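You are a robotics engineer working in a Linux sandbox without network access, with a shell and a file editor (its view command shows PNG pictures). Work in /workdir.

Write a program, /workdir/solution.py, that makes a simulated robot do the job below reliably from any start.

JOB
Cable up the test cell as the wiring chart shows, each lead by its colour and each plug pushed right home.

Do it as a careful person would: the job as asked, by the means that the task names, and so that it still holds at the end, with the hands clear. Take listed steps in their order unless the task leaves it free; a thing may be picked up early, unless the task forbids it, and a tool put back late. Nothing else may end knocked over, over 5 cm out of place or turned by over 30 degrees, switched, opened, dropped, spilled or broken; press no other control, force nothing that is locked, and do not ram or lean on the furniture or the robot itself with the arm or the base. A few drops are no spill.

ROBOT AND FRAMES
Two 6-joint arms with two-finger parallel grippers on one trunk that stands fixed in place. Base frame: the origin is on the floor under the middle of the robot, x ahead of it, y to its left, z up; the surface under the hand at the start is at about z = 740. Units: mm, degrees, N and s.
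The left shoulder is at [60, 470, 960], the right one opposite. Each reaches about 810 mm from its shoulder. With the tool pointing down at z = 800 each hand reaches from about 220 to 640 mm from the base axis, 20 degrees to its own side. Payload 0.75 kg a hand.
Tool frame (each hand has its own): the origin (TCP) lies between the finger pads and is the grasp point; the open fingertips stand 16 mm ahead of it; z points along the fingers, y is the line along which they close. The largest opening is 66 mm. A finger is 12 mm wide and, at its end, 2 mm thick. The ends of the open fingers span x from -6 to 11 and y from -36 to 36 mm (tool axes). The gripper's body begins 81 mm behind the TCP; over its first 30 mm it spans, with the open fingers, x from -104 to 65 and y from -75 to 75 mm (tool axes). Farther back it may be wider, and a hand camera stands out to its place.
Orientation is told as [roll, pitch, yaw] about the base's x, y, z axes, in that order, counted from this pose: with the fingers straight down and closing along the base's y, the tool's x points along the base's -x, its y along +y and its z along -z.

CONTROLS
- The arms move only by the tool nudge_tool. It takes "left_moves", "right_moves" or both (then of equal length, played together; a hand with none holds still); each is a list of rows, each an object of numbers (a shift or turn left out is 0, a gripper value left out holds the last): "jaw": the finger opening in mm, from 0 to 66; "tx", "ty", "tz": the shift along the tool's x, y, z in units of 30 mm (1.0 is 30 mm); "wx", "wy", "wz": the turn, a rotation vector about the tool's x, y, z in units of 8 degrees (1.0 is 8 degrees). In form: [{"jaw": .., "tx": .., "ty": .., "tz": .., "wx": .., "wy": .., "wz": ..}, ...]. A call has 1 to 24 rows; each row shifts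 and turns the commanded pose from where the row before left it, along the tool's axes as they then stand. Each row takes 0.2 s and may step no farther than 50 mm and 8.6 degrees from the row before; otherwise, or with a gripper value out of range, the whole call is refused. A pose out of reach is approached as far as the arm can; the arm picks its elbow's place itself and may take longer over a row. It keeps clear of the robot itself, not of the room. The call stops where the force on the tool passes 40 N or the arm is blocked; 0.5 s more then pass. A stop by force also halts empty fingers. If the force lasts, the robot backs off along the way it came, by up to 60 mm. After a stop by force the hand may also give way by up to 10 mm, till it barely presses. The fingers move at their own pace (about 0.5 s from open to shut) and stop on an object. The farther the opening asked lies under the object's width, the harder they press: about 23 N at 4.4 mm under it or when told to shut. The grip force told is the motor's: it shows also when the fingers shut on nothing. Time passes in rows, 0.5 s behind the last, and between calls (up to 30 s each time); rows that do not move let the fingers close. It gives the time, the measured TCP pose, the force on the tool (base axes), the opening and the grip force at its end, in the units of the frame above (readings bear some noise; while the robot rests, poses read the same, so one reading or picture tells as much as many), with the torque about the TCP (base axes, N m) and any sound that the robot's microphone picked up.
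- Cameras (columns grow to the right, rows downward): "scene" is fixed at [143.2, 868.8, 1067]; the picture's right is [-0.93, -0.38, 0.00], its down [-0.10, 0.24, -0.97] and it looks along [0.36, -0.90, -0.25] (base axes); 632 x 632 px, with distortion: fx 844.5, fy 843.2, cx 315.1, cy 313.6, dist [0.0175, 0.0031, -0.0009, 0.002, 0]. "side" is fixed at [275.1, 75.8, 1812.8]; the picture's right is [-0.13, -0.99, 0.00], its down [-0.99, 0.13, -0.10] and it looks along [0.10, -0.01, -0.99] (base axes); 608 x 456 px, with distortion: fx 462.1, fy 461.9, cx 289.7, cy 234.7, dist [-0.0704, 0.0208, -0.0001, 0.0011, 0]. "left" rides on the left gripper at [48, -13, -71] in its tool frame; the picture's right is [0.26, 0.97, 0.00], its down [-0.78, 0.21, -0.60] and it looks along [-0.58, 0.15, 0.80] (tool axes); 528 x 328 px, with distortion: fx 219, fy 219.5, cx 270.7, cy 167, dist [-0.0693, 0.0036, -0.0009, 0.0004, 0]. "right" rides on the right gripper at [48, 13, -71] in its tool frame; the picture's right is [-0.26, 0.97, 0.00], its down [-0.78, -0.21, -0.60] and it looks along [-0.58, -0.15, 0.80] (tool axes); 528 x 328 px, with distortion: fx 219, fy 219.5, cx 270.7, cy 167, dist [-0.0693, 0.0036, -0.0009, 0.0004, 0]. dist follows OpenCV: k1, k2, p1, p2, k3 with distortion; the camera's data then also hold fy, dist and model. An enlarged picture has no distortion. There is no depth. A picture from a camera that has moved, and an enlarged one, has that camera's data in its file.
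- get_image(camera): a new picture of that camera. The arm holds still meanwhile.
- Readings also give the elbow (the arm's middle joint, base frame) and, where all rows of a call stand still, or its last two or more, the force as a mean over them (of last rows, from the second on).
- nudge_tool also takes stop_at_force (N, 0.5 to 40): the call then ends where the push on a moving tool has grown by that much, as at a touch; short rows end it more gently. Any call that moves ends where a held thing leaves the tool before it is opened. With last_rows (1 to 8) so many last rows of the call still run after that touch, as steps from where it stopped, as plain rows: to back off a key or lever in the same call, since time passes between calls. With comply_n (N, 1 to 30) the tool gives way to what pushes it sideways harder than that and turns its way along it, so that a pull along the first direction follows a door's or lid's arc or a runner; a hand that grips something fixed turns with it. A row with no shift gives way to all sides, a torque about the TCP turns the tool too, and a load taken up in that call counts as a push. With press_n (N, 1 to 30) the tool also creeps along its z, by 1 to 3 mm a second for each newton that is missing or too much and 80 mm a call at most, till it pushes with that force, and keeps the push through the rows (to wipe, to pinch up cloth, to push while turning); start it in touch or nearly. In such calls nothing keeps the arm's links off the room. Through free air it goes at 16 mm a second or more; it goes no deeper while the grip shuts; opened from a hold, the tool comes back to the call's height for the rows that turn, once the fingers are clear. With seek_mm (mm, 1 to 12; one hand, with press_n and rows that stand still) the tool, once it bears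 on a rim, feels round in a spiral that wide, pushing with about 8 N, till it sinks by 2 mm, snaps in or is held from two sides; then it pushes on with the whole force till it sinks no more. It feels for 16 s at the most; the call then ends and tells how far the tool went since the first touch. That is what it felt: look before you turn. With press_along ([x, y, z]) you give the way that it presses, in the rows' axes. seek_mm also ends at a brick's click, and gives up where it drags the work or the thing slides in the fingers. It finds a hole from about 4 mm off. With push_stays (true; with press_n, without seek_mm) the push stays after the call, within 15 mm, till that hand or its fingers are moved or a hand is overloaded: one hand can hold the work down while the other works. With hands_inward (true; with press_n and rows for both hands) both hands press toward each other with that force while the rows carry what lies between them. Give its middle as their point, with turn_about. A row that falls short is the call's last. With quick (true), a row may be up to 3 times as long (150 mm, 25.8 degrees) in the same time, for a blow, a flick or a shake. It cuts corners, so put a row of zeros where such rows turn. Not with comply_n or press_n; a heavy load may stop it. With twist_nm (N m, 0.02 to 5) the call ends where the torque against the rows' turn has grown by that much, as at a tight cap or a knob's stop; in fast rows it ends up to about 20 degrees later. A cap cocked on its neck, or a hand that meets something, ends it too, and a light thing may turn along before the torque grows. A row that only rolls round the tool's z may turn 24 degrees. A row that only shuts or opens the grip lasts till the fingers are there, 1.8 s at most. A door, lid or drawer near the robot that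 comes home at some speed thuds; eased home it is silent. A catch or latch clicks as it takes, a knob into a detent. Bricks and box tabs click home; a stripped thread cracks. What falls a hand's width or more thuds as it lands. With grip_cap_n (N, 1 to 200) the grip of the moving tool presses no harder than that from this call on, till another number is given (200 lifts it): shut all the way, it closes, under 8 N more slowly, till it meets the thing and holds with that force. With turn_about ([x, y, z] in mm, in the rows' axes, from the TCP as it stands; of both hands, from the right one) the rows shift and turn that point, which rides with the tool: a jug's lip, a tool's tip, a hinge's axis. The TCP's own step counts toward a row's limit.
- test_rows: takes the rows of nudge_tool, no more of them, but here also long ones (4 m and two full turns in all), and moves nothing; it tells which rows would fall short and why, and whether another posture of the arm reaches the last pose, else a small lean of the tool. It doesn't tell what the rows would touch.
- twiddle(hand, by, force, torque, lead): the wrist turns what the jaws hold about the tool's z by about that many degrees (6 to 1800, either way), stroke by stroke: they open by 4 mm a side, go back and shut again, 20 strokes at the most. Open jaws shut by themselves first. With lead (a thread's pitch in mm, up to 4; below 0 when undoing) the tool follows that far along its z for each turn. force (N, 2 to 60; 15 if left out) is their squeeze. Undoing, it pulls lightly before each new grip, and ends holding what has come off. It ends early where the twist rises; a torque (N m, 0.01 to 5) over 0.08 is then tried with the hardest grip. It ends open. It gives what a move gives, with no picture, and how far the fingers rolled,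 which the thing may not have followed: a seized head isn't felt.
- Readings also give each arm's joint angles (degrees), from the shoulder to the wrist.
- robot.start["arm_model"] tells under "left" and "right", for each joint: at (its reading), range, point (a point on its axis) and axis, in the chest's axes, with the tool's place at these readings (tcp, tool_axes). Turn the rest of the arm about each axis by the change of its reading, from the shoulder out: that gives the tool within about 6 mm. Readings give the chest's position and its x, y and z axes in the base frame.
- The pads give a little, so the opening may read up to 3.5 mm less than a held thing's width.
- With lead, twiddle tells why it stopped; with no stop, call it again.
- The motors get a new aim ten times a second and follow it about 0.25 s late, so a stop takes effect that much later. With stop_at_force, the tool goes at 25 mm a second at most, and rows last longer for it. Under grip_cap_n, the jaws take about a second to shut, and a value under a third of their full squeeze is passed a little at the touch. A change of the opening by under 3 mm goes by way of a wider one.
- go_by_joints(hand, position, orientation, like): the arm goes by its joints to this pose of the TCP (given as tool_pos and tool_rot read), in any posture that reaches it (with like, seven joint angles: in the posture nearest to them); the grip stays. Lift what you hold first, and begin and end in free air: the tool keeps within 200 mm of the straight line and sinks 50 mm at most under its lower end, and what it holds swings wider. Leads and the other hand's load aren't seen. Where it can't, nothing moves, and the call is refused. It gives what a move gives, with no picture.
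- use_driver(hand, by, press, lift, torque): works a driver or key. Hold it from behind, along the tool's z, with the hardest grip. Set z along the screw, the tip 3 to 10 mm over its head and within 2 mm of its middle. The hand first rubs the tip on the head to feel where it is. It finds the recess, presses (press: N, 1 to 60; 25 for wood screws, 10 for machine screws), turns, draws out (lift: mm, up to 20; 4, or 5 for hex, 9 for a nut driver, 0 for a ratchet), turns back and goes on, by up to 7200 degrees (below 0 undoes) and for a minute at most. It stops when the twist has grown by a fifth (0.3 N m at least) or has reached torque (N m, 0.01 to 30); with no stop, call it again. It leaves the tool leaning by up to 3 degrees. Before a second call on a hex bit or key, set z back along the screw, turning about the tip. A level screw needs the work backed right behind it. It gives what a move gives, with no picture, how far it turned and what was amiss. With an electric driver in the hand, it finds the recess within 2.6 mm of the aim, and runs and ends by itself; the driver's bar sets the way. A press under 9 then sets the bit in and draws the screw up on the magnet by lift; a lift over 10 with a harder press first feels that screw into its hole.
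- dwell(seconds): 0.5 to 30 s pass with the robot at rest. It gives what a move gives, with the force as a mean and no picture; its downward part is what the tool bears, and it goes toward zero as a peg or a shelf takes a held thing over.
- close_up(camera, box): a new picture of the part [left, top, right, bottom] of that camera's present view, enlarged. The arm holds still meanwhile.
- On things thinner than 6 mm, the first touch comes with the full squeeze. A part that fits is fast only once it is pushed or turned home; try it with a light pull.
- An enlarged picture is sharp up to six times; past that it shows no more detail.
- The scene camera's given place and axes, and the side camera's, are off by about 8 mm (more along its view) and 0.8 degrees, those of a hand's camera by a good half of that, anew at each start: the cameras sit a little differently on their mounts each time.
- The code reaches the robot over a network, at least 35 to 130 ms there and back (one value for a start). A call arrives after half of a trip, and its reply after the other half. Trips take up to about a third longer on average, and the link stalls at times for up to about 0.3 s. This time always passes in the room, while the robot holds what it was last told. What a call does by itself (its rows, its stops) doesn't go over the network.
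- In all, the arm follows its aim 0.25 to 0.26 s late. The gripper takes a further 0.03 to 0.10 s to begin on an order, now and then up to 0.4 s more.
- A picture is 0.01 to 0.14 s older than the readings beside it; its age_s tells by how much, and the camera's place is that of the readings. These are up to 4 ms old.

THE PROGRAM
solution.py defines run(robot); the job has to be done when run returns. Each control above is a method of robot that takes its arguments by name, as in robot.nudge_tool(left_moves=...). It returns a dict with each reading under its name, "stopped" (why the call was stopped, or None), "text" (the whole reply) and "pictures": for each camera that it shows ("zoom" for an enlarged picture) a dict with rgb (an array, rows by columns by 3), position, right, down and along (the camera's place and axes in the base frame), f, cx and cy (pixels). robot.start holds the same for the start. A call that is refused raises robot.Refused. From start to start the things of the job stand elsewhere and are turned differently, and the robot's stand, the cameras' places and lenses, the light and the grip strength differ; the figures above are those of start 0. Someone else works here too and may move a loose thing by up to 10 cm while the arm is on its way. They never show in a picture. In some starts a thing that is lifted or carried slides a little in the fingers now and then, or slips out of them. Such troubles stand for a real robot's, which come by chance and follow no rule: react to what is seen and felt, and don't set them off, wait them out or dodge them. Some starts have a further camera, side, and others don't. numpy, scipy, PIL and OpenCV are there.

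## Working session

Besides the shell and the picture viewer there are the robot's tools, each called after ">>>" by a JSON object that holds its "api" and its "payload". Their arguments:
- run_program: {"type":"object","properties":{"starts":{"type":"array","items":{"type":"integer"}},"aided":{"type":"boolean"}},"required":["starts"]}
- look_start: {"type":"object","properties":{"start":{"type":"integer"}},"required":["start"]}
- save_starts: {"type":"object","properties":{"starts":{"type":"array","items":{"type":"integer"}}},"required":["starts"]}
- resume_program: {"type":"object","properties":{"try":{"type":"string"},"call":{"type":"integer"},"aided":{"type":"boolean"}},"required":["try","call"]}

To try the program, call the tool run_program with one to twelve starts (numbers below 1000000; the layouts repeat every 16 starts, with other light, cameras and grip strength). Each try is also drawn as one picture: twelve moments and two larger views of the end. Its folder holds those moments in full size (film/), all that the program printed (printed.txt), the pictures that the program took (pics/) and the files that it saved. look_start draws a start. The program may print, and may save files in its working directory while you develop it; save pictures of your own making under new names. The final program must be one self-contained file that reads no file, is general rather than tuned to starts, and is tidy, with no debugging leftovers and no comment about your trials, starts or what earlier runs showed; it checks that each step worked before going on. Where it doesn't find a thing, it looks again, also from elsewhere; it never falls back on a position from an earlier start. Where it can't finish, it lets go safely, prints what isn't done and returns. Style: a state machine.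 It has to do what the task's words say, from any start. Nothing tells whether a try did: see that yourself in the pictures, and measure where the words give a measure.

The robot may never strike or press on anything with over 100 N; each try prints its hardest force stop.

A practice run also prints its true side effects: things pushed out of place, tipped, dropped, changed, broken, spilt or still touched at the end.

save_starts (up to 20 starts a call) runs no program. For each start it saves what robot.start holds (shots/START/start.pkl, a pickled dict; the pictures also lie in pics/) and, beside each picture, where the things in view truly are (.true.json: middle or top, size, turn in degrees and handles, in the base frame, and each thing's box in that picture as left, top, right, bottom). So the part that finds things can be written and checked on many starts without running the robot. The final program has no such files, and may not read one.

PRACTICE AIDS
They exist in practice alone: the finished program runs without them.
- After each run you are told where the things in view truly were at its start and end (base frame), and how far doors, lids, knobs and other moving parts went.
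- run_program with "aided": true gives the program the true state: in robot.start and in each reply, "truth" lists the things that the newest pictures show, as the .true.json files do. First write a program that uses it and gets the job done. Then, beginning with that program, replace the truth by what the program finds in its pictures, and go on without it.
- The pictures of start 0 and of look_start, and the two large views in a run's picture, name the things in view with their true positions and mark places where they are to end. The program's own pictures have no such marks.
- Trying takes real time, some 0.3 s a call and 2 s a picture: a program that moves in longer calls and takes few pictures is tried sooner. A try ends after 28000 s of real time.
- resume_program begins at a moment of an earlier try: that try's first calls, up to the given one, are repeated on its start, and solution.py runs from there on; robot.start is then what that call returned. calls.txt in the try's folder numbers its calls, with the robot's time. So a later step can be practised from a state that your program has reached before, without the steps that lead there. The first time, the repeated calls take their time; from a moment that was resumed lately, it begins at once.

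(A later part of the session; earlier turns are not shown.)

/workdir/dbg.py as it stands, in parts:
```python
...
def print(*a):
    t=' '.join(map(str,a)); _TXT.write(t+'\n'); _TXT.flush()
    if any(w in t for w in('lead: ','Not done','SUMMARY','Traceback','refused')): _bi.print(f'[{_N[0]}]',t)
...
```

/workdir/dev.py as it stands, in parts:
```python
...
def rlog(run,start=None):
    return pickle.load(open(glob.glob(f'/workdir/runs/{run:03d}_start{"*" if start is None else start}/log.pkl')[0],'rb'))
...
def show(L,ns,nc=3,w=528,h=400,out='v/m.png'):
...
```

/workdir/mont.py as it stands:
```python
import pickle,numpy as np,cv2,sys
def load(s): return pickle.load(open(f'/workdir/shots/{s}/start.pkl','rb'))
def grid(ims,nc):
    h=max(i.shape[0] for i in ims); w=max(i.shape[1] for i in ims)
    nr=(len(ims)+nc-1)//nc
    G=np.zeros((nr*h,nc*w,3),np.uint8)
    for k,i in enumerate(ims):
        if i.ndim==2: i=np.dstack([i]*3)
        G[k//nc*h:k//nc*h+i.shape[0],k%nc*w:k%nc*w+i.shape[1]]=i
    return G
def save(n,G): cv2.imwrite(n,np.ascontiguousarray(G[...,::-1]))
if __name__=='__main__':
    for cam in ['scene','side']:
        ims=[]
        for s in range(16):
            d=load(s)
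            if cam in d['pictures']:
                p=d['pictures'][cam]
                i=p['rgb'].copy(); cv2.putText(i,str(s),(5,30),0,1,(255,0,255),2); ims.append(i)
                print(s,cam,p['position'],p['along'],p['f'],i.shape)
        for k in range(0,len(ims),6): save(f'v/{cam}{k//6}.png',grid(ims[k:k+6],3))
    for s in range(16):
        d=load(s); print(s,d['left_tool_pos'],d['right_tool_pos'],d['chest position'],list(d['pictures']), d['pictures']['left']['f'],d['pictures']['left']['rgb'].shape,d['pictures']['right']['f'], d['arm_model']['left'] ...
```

```bash
cd /workdir; awk '/^\[200\] approach/,/^\[272\]/' runs/025_start18/log.txt | cut -c1-200 | head -120
```

```text
[200] approach white ('controller', 'USB') t=259.3
   grip Grip(tilt=22, swivel=0, lean=8, height=5.833333333333333)
   [202] sightings [([-53.0, -29.0], -30, 1.26)]
   [202] plug 1.0 [467.11 -17.23 745.1    0.46   0.97 -34.91] in hand [ 26.15   1.06 -71.89  -7.97   1.18   2.65] 
   grip Grip(tilt=22, swivel=0, lean=8, height=5.833333333333333)
[202] grasp white  t=262.9
   [203] step to [449.  -7. 785.] miss [-0.1   0.03 -0.75 -0.04  0.2  -0.15] F [-8.  -9.5  2.8] 29.9
   [204] plug 1.0 [466.8  -17.09 745.87   0.28   1.77 -35.05] in hand [  0.27  -2.93 -22.05  -8.11   0.55  -0.02] 
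   [205] step to [449.  -7. 774.] miss [-1.45 -0.84 -1.54 -0.1   0.39 -0.07] F [-6.  -9.6  2.2] 29.9
   [206] adv to [449.  -7. 762.] miss [-1.61 -1.15 -1.38 -0.04  0.72 -0.09] F [-3.  -5.   5.2] 30.5
   [207] plug 0.97 [466.62 -17.06 745.96   0.36   1.46 -34.99] in hand [ 0.58  2.11  1.18 -7.65 -0.81  0.22] 
   [208] jaw 0 16.9 F [2.8 6.  5. ]
[208] carry white  t=272.1
   [209] step to [430.  -4. 820.] miss [-0.34  0.33  0.86  0.04  0.03  0.11] F [ 8.4 12.3 -4.5] 16.2
   [210] step to [422. -71. 820.] miss [ 0.7   1.47  0.53  0.15 -0.25  0.18] F [ 7.1  9.4 -3.8] 16.2
[210] sight white  t=277.6
   [211] step nose [-44.7    8.48   0.86] turn [ 0.12 -0.19  0.41] F [-4.9 -7.4  1.9] 16.2
   [212] plug 0.99 [461.45 -68.21 780.78  -4.28  -0.29  -8.21] in hand [ 0.77 -0.11  1.   -4.39 -1.2  -0.95] 
   [213] front controller [-0.06  0.1   0.29  0.06 -0.04  0.15] 7 / 46
[213] align white  t=280.0
   [214] step nose [-25.07   2.16   1.1 ] turn [-0.13 -0.24  0.38] F [ 7.3  9.7 -4. ] 16.2
   [215] front controller [-0.18 -0.09  0.34  0.2   0.13  0.1 ] 6 / 46
   [216] adv nose [-12.98  -0.35   0.58] turn [-0.22 -0.38 -0.07] F [-6.1 -7.6  1.6] 16.2
   [217] plug 0.95 [491.82 -80.9  781.03   0.54  -1.84  -7.39] in hand [ 1.3  -0.27  0.41 -3.83 -2.69 -0.76] 
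   [218] front controller [ 0.22  0.02 -0.07  0.12  0.12  0.1 ] 4 / 46
   [219] adv nose [-8.07  0.92  0.58] turn [0.07 0.11 0.3 ] F [-7.3 -8.3  1.3] 16.2
   [220] adv nose [-3.87  0.36  0.5 ] turn [0.07 0.11 0.01] F [-6.2 -5.5  1.2] 16.2
[220] push white ('controller', 'USB') t=288.7
   [221] bear 0 nose [-1.7   0.6   0.68] [ 0.2  0.2 -0. ] F [-6.8 -9.4  1.5] M [ 0.15 -0.16  0.07]
   [222] bear 0 nose [1.23 0.02 0.51] [ 0.2  0.2 -0. ] F [-6.8 -8.3  0.9] M [ 0.17 -0.21  0.09]
   [223] bear 0 nose [ 1.96  0.93 -0.05] [ 0.1  0.3 -0.1] F [-6.8 -9.9  2.7] M [ 0.09 -0.22  0.05]
   [224] bear 3 nose [ 2.43  0.74 -0.01] [0.  0.2 0.1] F [-8.4 -8.9  2.7] M [ 0.2  -0.05  0.  ]
   [225] bear 6 nose [ 3.53  0.38 -0.22] [-0.2  0.   0.2] F [-8.1 -6.2  0.2] M [-0.02  0.16 -0.09]
   [226] bear 9 nose [ 6.04  0.49 -0.  ] [-0.1  0.   0.1] F [-6.5 -2.3  0.1] M [-0.11  0.38 -0.1 ]
   [227] bear 9 nose [6.24 0.56 0.03] [-0.2 -0.1  0.1] F [-12.9 -11.1   1.8] M [ 0.07  0.13 -0.09]
   [228] bear 12 nose [7.15 0.37 0.01] [-0.4 -0.   0.1] F [-17.6 -13.4   2.5] M [ 0.18  0.02 -0.06]
   [229] bear 15 nose [ 7.64  0.47 -0.1 ] [-0.5 -0.   0.2] F [-18.8 -13.8   2.6] M [ 0.17  0.12 -0.09]
   [230] bear 18 nose [ 7.71  0.72 -0.07] [-0.6 -0.1  0.1] F [-17.7 -11.1   1.6] M [-0.15  0.43 -0.27]
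   [231] {} F [-13.7  -2.7  -1.3] gap 16.1 ['heard: snap'] 
   [231] bear 21 nose [10.49  0.62  0.53] [-0.3 -0.5  0.1] F [-13.2  -4.4  -1.3] M [-0.17  0.51 -0.2 ]
   [232] bear 0 nose [11.03  0.53  0.35] [-0.2 -0.5  0.2] F [ 5.4  7.2 -1.2] M [-0.16  0.09 -0.05]
[232] release white  t=304.4
   [233] jaw 35 35.0 F [ 3.8  4.6 -1.8]
   [234] step to [484. -80. 841.] miss [-0.71 -0.24  0.53 -0.13  0.22  0.13] F [ 9.1 10.3 -3.9] 35.0
[234] choose white  t=308.4
[234] approach yellow ('controller', 'LAN') t=308.4
   grip Grip(tilt=29, swivel=0, lean=0, height=4.5)
   [236] sightings [([-51.0, -171.0], 20, 1.29)]
   [236] plug 1.0 [ 452.33 -163.54  744.11   -0.13    0.04   10.81] in hand [ 37.67  -0.83 -69.81  -0.33   0.09  -1.47] 
   grip Grip(tilt=29, swivel=0, lean=0, height=4.5)
[236] grasp yellow  t=310.9
   [237] step to [ 430. -168.  782.] miss [ 1.15  1.05  0.69  0.26 -0.25 -0.18] F [-3.3 -4.   3.1] 28.1
   [238] plug 1.0 [ 451.26 -163.72  745.66   -0.19    0.25   10.81] in hand [ -2.57  -0.92 -23.08  -0.38   0.51   0.18] 
   [239] step to [ 429. -168.  772.] miss [ 0.68 -1.78  0.01 -0.14 -0.05 -0.01] F [-1.1 -0.6  3.8] 28.1
   [240] adv to [ 429. -168.  760.] miss [ 0.68 -1.57  0.39  0.01 -0.17  0.14] F [-0.8 -0.4  4.6] 27.8
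   [241] plug 0.99 [ 451.39 -163.67  746.16   -0.3     0.03   10.81] in hand [-0.28  1.69  0.02 -0.27 -0.04 -0.14] 
   [242] jaw 0 14.2 F [-1.1  0.4  3.8]
[242] carry yellow  t=319.7
   [243] step to [ 408. -166.  820.] miss [-0.09 -0.21 -0.08  0.07  0.03 -0.04] F [ 5.   5.1 -6. ] 14.2
   [244] step to [427. -16. 820.] miss [-1.55  0.67 -2.47 -0.23  0.39  0.34] F [ -5.7 -10.9   1.3] 14.2
[244] sight yellow  t=326.4
   [245] step nose [-46.14   8.82  -2.38] turn [0.08 0.41 0.1 ] F [ -6.  -10.4   1.8] 14.2
   [246] plug 1.0 [465.85 -12.45 778.83  -0.95   0.61  -7.32] in hand [-0.77 -0.03  1.18 -1.01  0.09  0.27] 
   [247] front controller [ 0.14  0.18  0.43 -0.05 -0.09  0.05] 7 / 46
[247] align yellow  t=328.9
   [248] step nose [-28.14   0.12  -1.65] turn [0.22 0.48 0.08] F [ 6.  10.9 -4.2] 14.2
   [249] front controller [-0.29  0.05 -0.21  0.01 -0.04  0.01] 4 / 46
   [250] adv nose [-14.63  -0.83  -0.33] turn [ 0.13  0.33 -0.03] F [-3.7 -4.8  1.6] 14.2
   [251] plug 1.0 [496.1  -26.13 779.91   0.09   0.16  -7.82] in hand [-0.8  -0.03  1.18 -0.99  0.04  0.13] 
   [252] front controller [ 0.12  0.11  0.29 -0.06 -0.05  0.02] 3 / 46
   [253] adv nose [-7.68 -0.18 -0.05] turn [ 0.14  0.24 -0.11] F [ -7.8 -12.2   1.8] 14.2
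   [254] adv nose [-3.35  0.01  0.35] turn [ 0.16  0.23 -0.09] F [ -7.6 -11.    2.5] 14.2
[254] push yellow ('controller', 'LAN') t=338.0
   [255] bear 0 nose [-1.69 -0.14 -1.07] [-0.2 -0.1  0.1] F [ -6.  -12.2   1.6] M [ 0.18 -0.01  0.09]
   [256] bear 0 nose [-0.94  0.46 -0.62] [-0.1 -0.2  0.1] F [-4.9 -9.1  2.5] M [0.16 0.01 0.09]
   [257] bear 3 nose [ 1.51 -0.36  0.17] [-0.1 -0.2  0.2] F [ -6.5 -12.1   1.5] M [0.09 0.07 0.04]
   [258] bear 3 nose [ 2.6  -0.08  0.02] [-0.1 -0.3  0. ] F [ -8.1 -13.4   1.6] M [ 0.13 -0.09  0.12]
   [259] bear 6 nose [ 3.99  0.44 -0.29] [-0.2 -0.1  0.1] F [-11.4 -14.6   0.9] M [ 0.15 -0.13  0.14]
   [260] bear 6 nose [ 4.18  0.42 -0.3 ] [-0.2 -0.1  0. ] F [-11.6 -14.4   1.2] M [ 0.12 -0.1   0.09]
   [261] bear 9 nose [ 6.33  0.55 -0.12] [-0.4 -0.3  0.2] F [-12.4 -14.2   1.5] M [0.18 0.01 0.1 ]
   [262] bear 9 nose [ 6.8   0.69 -0.13] [-0.5 -0.3  0.1] F [-14.1 -16.8   2.7] M [ 0.12 -0.05  0.05]
   [263] bear 12 nose [ 7.22  0.44 -0.45] [-0.5 -0.3 -0.1] F [-15.5 -17.3   2.5] M [ 0.2   0.12 -0.02]
   [264] bear 15 nose [ 7.54  0.63 -0.39] [-0.5 -0.4  0. ] F [-9.8 -2.7  1.1] M [-0.18  0.36 -0.3 ]
   [265] bear 18 nose [ 8.12  0.83 -0.19] [-0.5 -0.4  0. ] F [-13.2  -8.    1.2] M [-0.03  0.34 -0.28]
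   [266] bear 21 nose [ 8.81  0.72 -0.5 ] [-0.7 -0.6  0.3] F [-17.4 -11.9  -0.4] M [-0.05  0.44 -0.24]
   [267] {} F [-21.7 -12.8  -0.7] gap 14.2 ['heard: snap'] 
   [267] bear 24 nose [12.48  0.58  0.12] [-0.8 -1.2  0.7] F [-19.8 -15.6  -0.7] M [0.08 0.15 0.1 ]
   [268] bear 0 nose [12.6   0.43  0.11] [-0.9 -1.2  0.8] F [ 0.7  1.1 -0.6] M [-0.12 -0.07 -0.09]
[268] release yellow  t=356.6
   [269] jaw 33 32.7 F [ 3.7  4.3 -1.3]
   [270] step to [492. -25. 838.] miss [-1.05 -0.48  1.26 -0.19  0.01 -0.04] F [ 9.2 14.7 -2.3] 32.7
[270] choose yellow  t=360.6
[272] approach green ('controller', 'ENABLE') t=39.5
```

```bash
cd /workdir; cat > t4.py <<'E'
from dev import *
L=rlog(25,18)
ns=[n for n in sorted(L['pics']) if 225<=n<=270 or 505<=n<=548]
print(ns)
show(L,ns[:20],5,400,300)
E
python3 t4.py
```

```text
[236, 238, 241, 246, 247, 249, 251, 252, 506, 507, 511, 512, 514, 515, 517, 518, 520, 527, 534, 542, 548]
```

View /workdir/v/m.png

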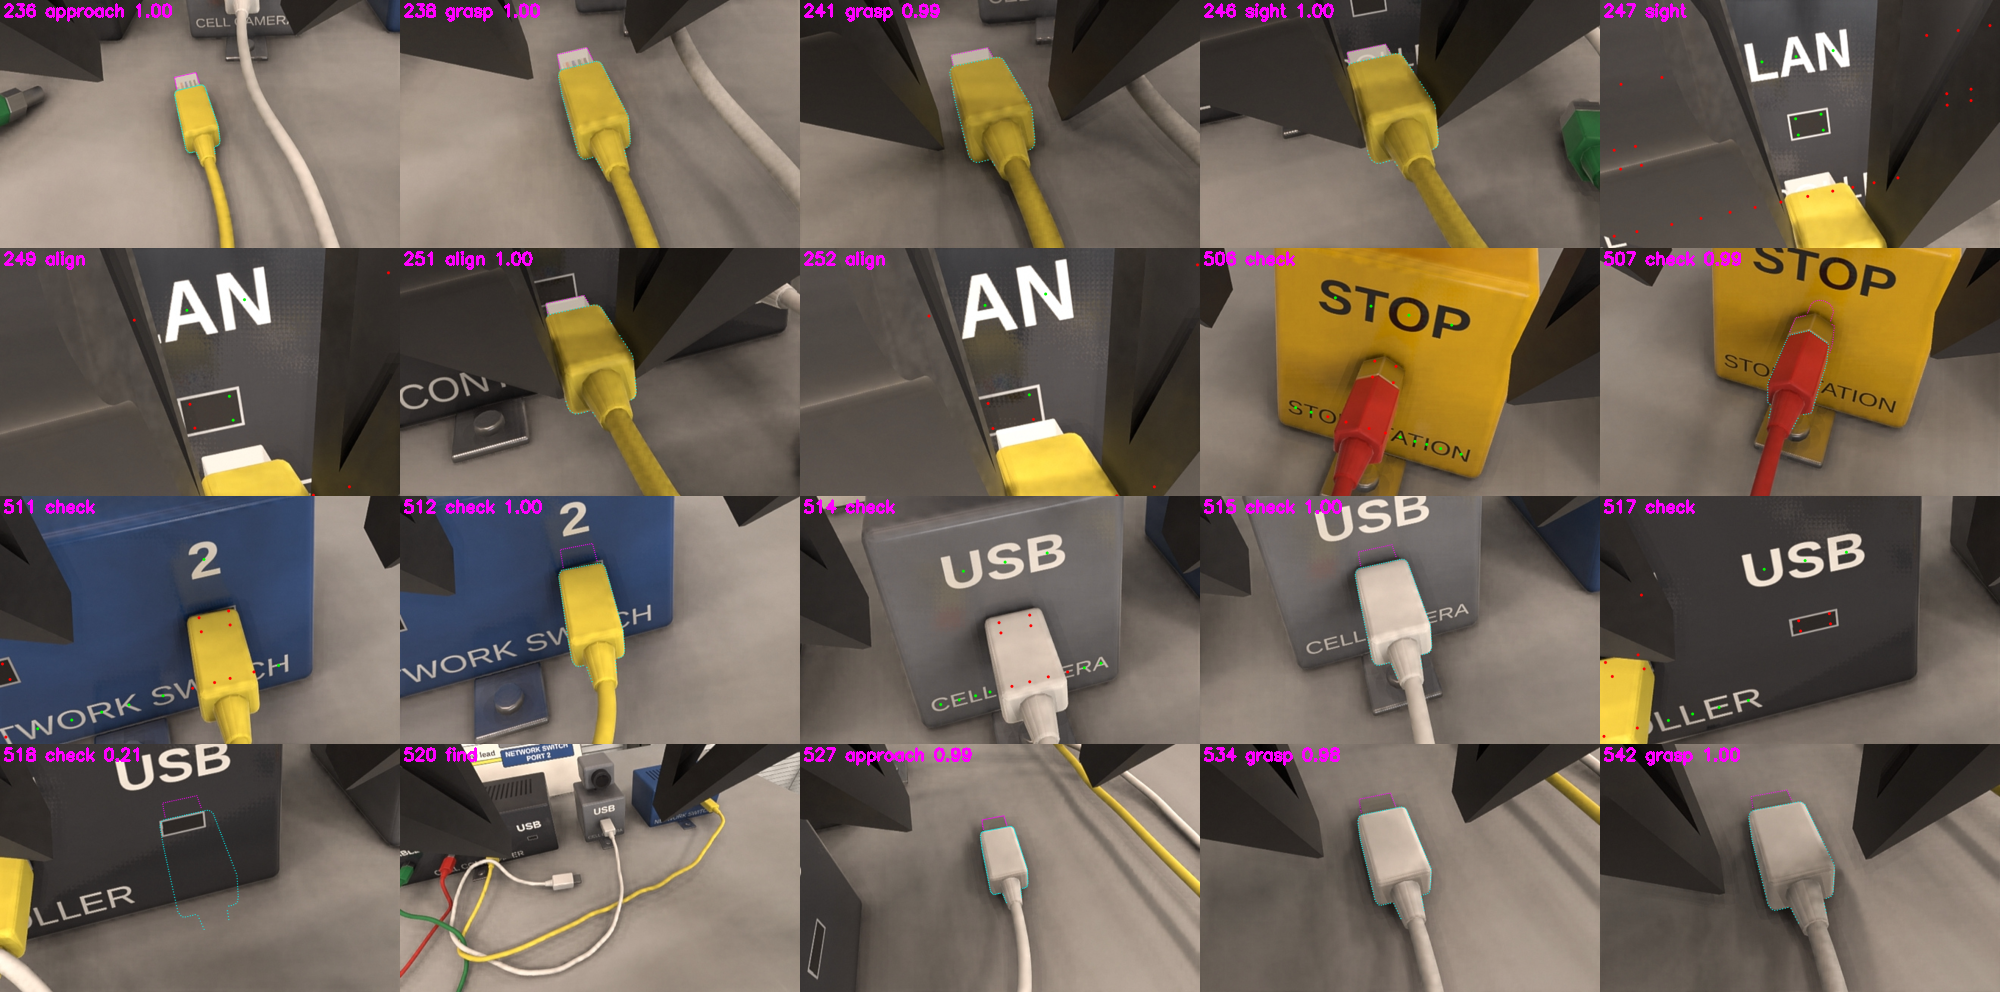

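```bash
cd /workdir; awk '/^\[515\] check/,/^\[556\]/' runs/025_start18/log.txt | cut -c1-200 | head -120
```

```text
[515] check white ('controller', 'USB') t=746.3
   [517] front controller [ 0.27  0.    0.4  -0.05 -0.02  0.04] 7 / 46
   [518] plug 0.21 [513.6  -84.19 780.36  -0.29   0.07  -8.3 ] in hand [ 16.24  -0.59 -40.92  -0.04  -0.16  -0.86] ('SEAT', array([-1.96, -0.85, -0.03, -0.25,  0.07, -0.63]))
white lead: the plug is not right home
[518] choose white  t=748.8
[518] find white  t=748.8
   [520] sightings [([-61.0, -134.0], -90, 1.27)]
[520] choose white  t=752.2
[520] approach white ('controller', 'USB') t=752.2
   grip Grip(tilt=15, swivel=0, lean=0, height=4.5)
   [527] sightings [([-65.0, -137.0], -90, 1.26)]
   [527] plug 0.99 [ 445.24 -121.04  746.01    8.52    5.15 -100.  ] in hand [ 19.03  -2.55 -71.37   1.41   8.57  -2.35] 
   grip Grip(tilt=15, swivel=0, lean=0, height=6.0)
[527] grasp white  t=762.1
   [528] step to [ 448. -105.  789.] miss [ 0.59  0.36 -1.74 -0.19  0.02 -0.03] F [11.9 10.5 -2.8] 37.0
   [534] plug 0.98 [ 444.82 -121.37  746.11    8.2     4.83 -100.04] in hand [  3.08  -0.73 -21.96   1.35   1.43  -0.01] 
   [535] step to [ 448. -105.  777.] miss [-0.15 -0.93 -0.01 -0.25  0.21  0.01] F [2.4 0.3 3.2] 37.0
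   [536] adv to [ 448. -105.  765.] miss [-0.39 -0.77  1.01 -0.    0.03 -0.05] F [-6.8 -5.1  4.7] 37.0
   [542] plug 1.0 [ 445.05 -121.39  746.36    8.36    5.04 -100.  ] in hand [-0.36  0.41 -0.64  1.21  1.49  0.33] 
   [543] jaw 0 15.9 F [-1.9 -0.8  6.4]
[543] carry white  t=778.6
   [544] step to [ 442. -105.  800.] miss [ 1.58  0.05 -0.51  0.25  0.09  0.11] F [10.5  8.2 -4.7] 15.9
   [546] step to [424. -71. 800.] miss [ 0.28  0.88  1.31  0.31 -0.01  0.04] F [ 7.3  9.6 -3. ] 15.9
[546] sight white  t=787.9
   [547] step nose [-44.29   9.51  -0.45] turn [-0.09  0.09  0.09] F [-6.3 -9.5  2.2] 15.9
   [548] plug 1.0 [461.57 -66.69 779.8    0.53   0.64  -7.92] in hand [-0.65  0.13 -0.21  0.59  2.08 -0.32] 
   [549] front controller [-0.15  0.05  0.24  0.05 -0.03  0.19] 6 / 46
[549] align white  t=789.7
   [550] step nose [-27.23   1.41  -1.7 ] turn [ 0.22  0.14 -0.01] F [-5.7 -5.6  1.1] 15.9
   [551] front controller [-0.22  0.26  0.3   0.21  0.15  0.1 ] 6 / 46
   [552] adv nose [-14.5   -1.    -0.05] turn [ 0.11 -0.12 -0.14] F [-7.9 -8.3  0.9] 15.9
   [553] plug 0.92 [489.64 -80.9  780.52   0.41  -0.02  -7.58] in hand [-0.65  0.12 -0.22  0.62  2.07 -0.35] 
   [554] front controller [ 0.24 -0.25 -0.08  0.08  0.14  0.12] 5 / 46
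   [555] adv nose [-7.78 -1.77  0.13] turn [-0.02  0.25 -0.29] F [-7.4 -8.6  0.9] 15.9
   [556] adv nose [-4.83 -0.27 -0.85] turn [-0.01  0.25 -0.17] F [-7.9 -9.5  0.9] 15.9
[556] push white ('controller', 'USB') t=799.1
```

```bash
cd /workdir; cat > t5.py <<'E'
import cv2,glob,sys,numpy as np
from mont import grid,save
fs=sorted(glob.glob(sys.argv[1]+'/film/*.png'))
idx=[int(a) for a in sys.argv[2:]]
ims=[cv2.imread(fs[i])[...,::-1] for i in idx]
print([i.shape for i in ims])
save('v/m.png',grid(ims,3))
E
python3 t5.py runs/025_start18 0 6 7 8 9 11; cat > t4.py <<'E'
from dev import *
L=rlog(25,18)
ns=[n for n in sorted(L['pics']) if (24<=n<=29 or 55<=n<=59 or 272<=n<=294 or 327<=n<=335) and L['pics'][n][3] in('find','approach')]
print(ns)
show(L,ns[:20],4,500,330,out='v/m2.png')
E
python3 t4.py
```

```text
[(400, 640, 3), (400, 640, 3), (400, 640, 3), (400, 640, 3), (400, 640, 3), (400, 640, 3)]
[27, 29, 57, 59, 274, 276, 278, 280, 282, 284, 286, 288, 290, 292, 294, 329, 331, 333, 335]
```

View /workdir/v/m.png

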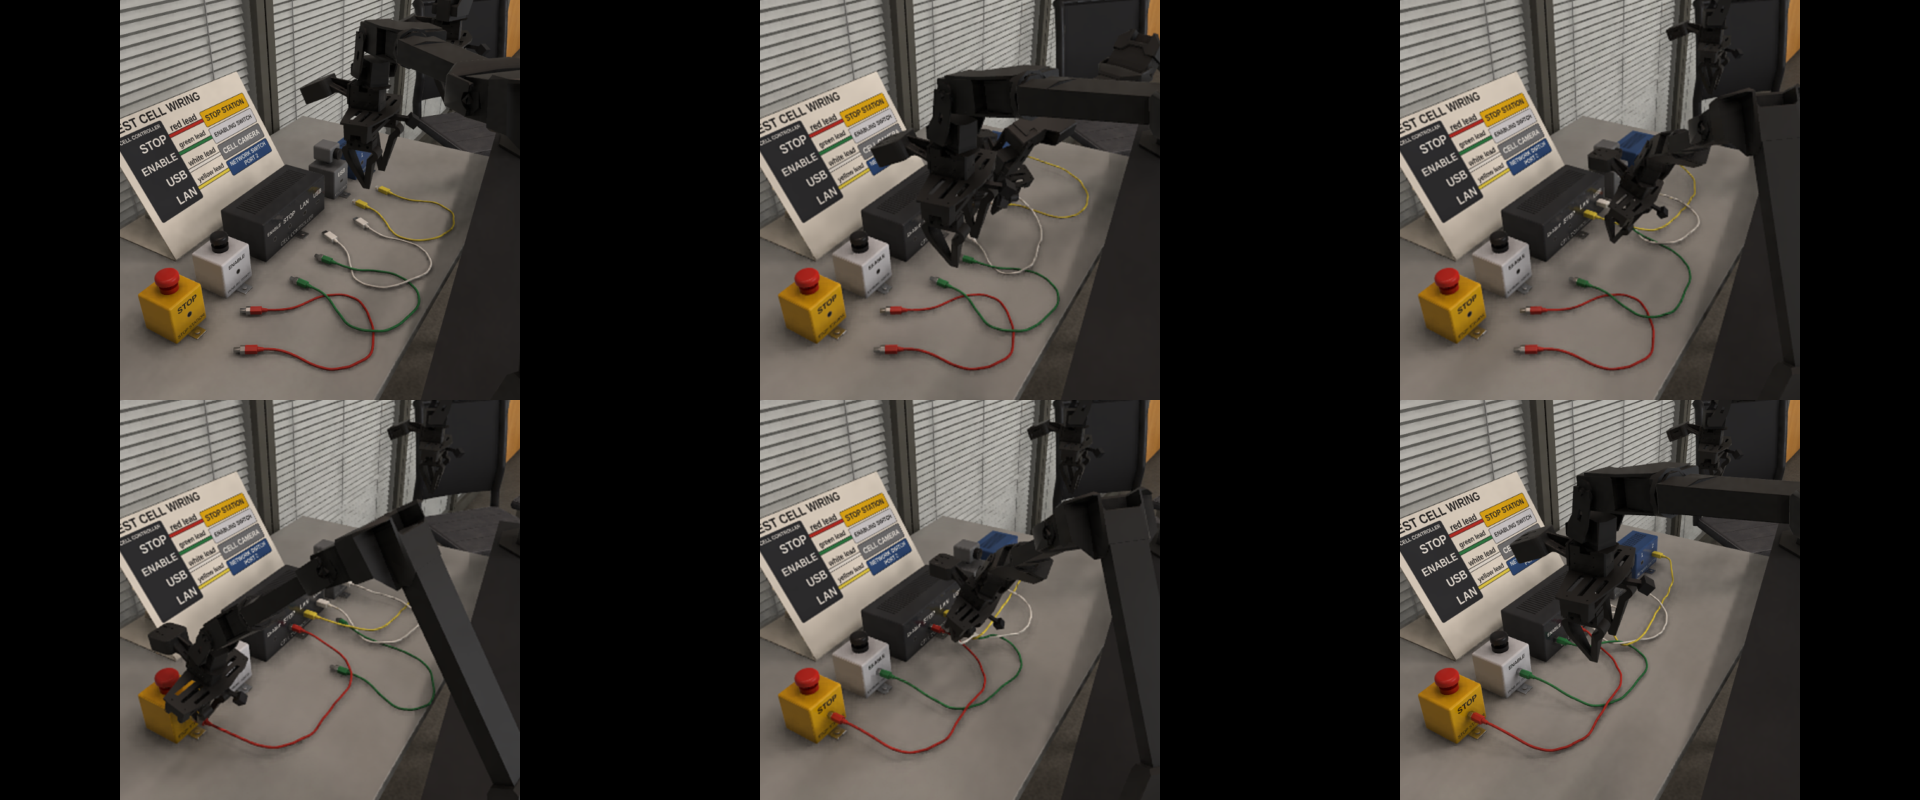

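View /workdir/v/m2.png

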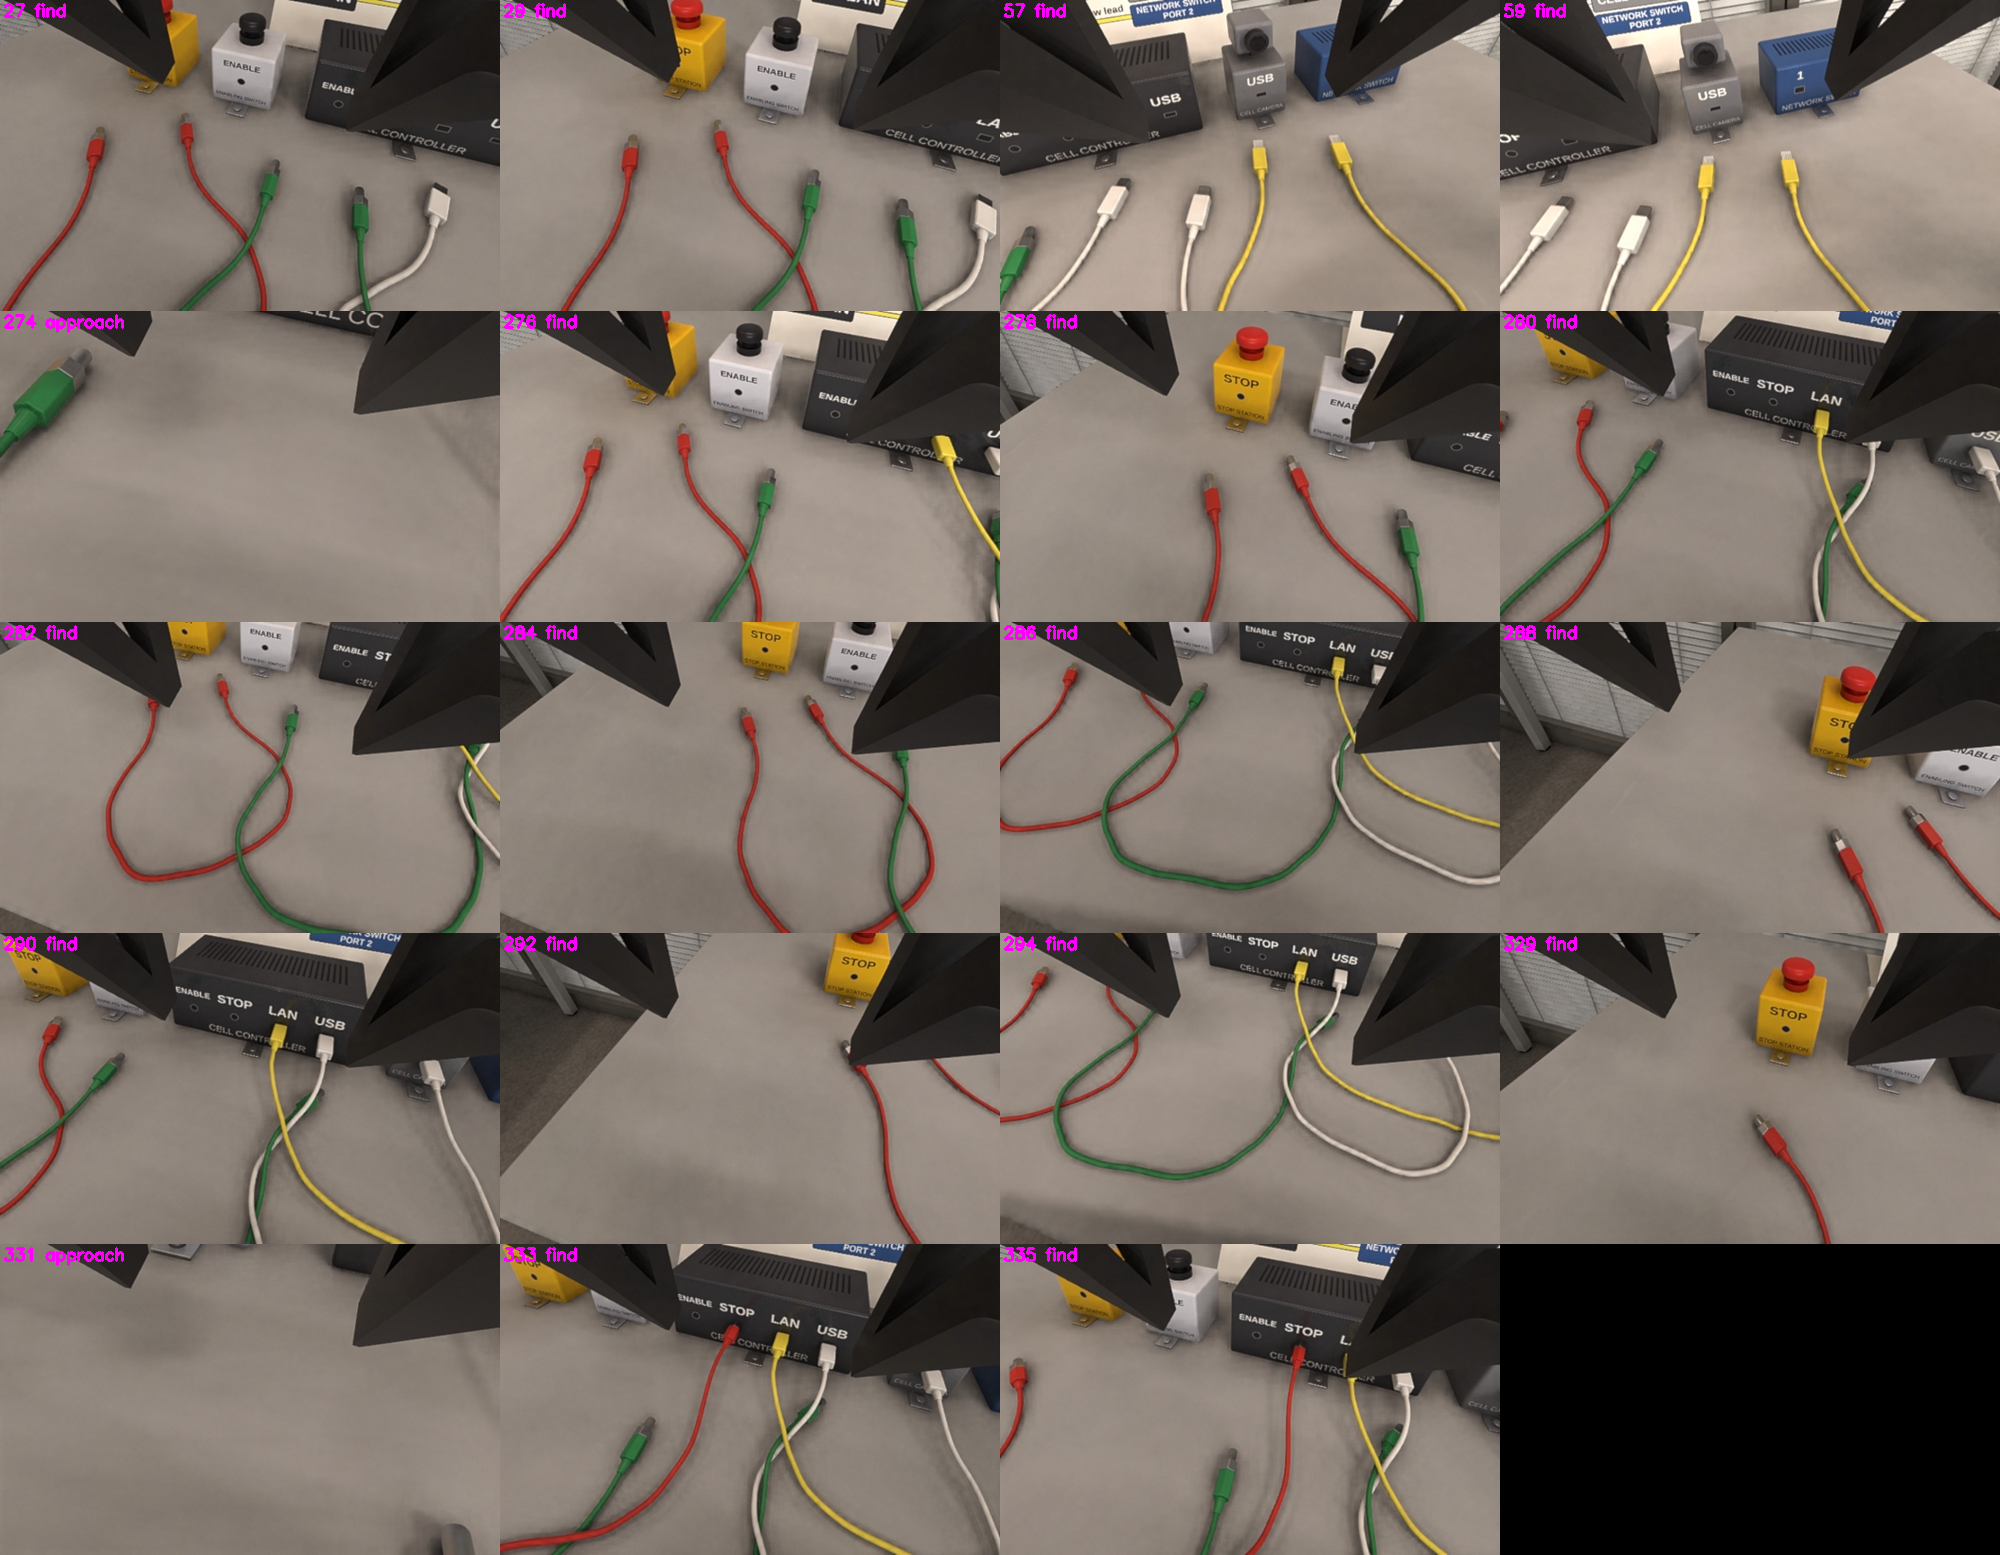

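```bash
cd /workdir; ls -d runs/02[2-5]_start*; ls runs/02[2-5]_start*/log.pkl | wc -l; cat > t4.py <<'E'
from dev import *
L=rlog(25,18)
ns=[n for n in sorted(L['pics']) if (68<=n<=147) and L['pics'][n][3] in('sight','align')]
print(ns)
show(L,ns[:10]+ns[-5:],5,400,330,out='v/m2.png')
E
python3 t4.py;  awk '/^\[69\] sight/,/^\[103\]/' runs/025_start18/log.txt | cut -c1-150 
```

```text
runs/022_start2
runs/023_start0
runs/023_start12
runs/023_start8
runs/023_start9
runs/024_start10
runs/024_start11
runs/024_start13
runs/024_start14
runs/024_start15
runs/024_start17
runs/024_start19
runs/024_start9
runs/025_start11
runs/025_start13
runs/025_start16
runs/025_start18
runs/025_start20
runs/025_start21
runs/025_start23
runs/025_start9
21
[71, 72, 74, 76, 77, 87, 88, 90, 92, 93, 105, 106, 108, 110, 111, 122, 123, 125, 127, 128, 139, 140, 142, 144, 145]
[69] sight yellow  t=93.3
   [70] step nose [-43.77   8.77  -0.25] turn [ 0.19 -0.38 -0.18] F [-5.  -1.3  2.8] 14.0
   [71] plug 1.0 [ 422.75 -357.05  780.11   -0.29   -0.12   -7.97] in hand [ 0.97 -0.06  0.84 -0.51  0.01  0.  ] 
   [72] front network switch [ 0.44  0.05  0.4   0.41 -0.15  0.03] 5 / 23
[72] align yellow  t=95.7
   [73] step nose [-26.1    0.59   0.73] turn [-0.12 -0.28 -0.16] F [-5.3 -1.5  2.4] 14.0
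   [74] front network switch [ 0.1   0.17 -0.04  0.14  0.    0.01] 3 / 23
   [75] adv nose [-12.21  -0.57   0.99] turn [-0.1  -0.22  0.1 ] F [-5.2 -2.6  2.6] 14.0
   [76] plug 1.0 [ 453.28 -370.46  781.33    0.44   -0.56   -7.71] in hand [ 0.89 -0.05  0.88 -0.51 -0.15 -0.05] 
   [77] front network switch [ 0. -0. -0.  0.  0.  0.] 0 / 23
   [78] adv nose [-7.47 -0.67 -0.39] turn [-0.07 -0.18 -0.14] F [-5.1 -2.   1.9] 14.0
   [79] adv nose [-2.32  0.24  0.75] turn [-0.06 -0.28 -0.13] F [-6.5 -2.5  1.9] 14.0
[79] push yellow ('network switch', '2') t=104.6
   [80] bear 0 nose [-0.06  1.13  0.29] [ 0.  0. -0.] F [-6.4 -2.7  2.1] M [ 0.13 -0.16  0.11]
   [81] bear 0 nose [ 0.58  1.35 -0.32] [-0.1  0.2  0.2] F [-7.1 -3.1  2.1] M [ 0.14 -0.16  0.13]
   [82] bear 3 nose [ 0.71  1.46 -0.74] [-0.   0.4  0.1] F [-10.5  -2.8   2.1] M [ 0.17 -0.11  0.07]
   [83] bear 6 nose [ 0.76  1.6  -0.7 ] [-0.   0.5  0.1] F [-11.   -2.8   2.4] M [0.04 0.01 0.12]
   [84] bear 0 nose [-0.25  2.14 -1.2 ] [0.1 0.7 0.1] F [ 0. -1. -3.] M [ 0.16 -0.17  0.11]
[84] withdraw yellow  t=110.2
   [85] step to [ 430. -365.  793.] miss [-0.08 -0.78 -0.14 -0.21  0.16 -0.2 ] F [ 6.8  1.4 -4.1] 14.0
[85] sight yellow  t=112.4
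   [86] step nose [-44.74   8.42  -0.15] turn [-0.09  0.3  -0.09] F [ 6.8  3.1 -3.8] 14.0
   [87] plug 1.0 [ 422.44 -357.18  780.06    0.39    0.33   -7.95] in hand [ 1.   -0.08  0.79 -0.56  0.06 -0.16] 
   [88] front network switch [-0.26 -0.06  0.06  0.04 -0.05  0.04] 5 / 23
[88] align yellow  t=114.8
   [89] step nose [-26.11  -0.06   0.86] turn [ 0.24  0.23 -0.16] F [-4.6 -1.2  2.2] 14.0
   [90] front network switch [ 0.2  -0.01  0.01  0.01 -0.    0.01] 3 / 23
   [91] adv nose [-14.22  -1.1   -0.21] turn [ 0.42  0.07 -0.18] F [-5.  -1.7  1.8] 14.0
   [92] plug 1.0 [ 451.15 -370.68  780.3     1.07   -0.39   -7.85] in hand [ 0.91 -0.05  0.87 -0.46 -0.18 -0.11] 
   [93] front network switch [ 0. -0.  0. -0. -0. -0.] 0 / 23
   [94] adv nose [-8.15  0.52 -0.09] turn [ 0.06 -0.08 -0.11] F [-5.8 -1.9  0.7] 14.0
   [95] adv nose [-4.41  1.21  0.65] turn [0.1  0.01 0.  ] F [-4.8 -1.1  2.2] 14.0
[95] push yellow ('network switch', '2') t=123.5
   [96] bear 0 nose [-2.65  1.19  0.21] [ 0.1 -0.1  0.1] F [-5.8 -3.2  1.1] M [ 0.13 -0.11  0.11]
   [97] bear 0 nose [-1.14  1.29 -0.38] [ 0.1 -0.1  0.1] F [-5.1 -2.8  1.2] M [ 0.14 -0.17  0.16]
   [98] bear 0 nose [0.29 1.78 0.1 ] [ 0.1 -0.1  0. ] F [-5.6 -2.6  2.4] M [ 0.14 -0.16  0.09]
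   [99] bear 0 nose [ 0.62  1.25 -0.85] [0.  0.2 0.2] F [-7.9 -2.4  2.3] M [ 0.09 -0.16  0.12]
   [100] bear 3 nose [ 0.77  1.39 -1.07] [-0.1  0.4  0.5] F [-8.9 -2.8  3.7] M [-0.22  0.16 -0.02]
   [101] bear 6 nose [ 0.84  1.52 -1.07] [-0.   0.4  0.3] F [-11.5  -3.5   2.7] M [ 0.09 -0.05  0.1 ]
   [102] bear 0 nose [ 0.61  1.8  -1.13] [-0.   0.3  0.2] F [1.1 1.7 0.2] M [-0.14  0.23 -0.15]
[102] withdraw yellow  t=131.1
   [103] step to [ 429. -365.  793.] miss [-0.69 -0.05 -0.51 -0.06  0.02  0.06] F [ 7.2  2.8 -3.6] 14.0
[103] sight yellow  t=133.5
```

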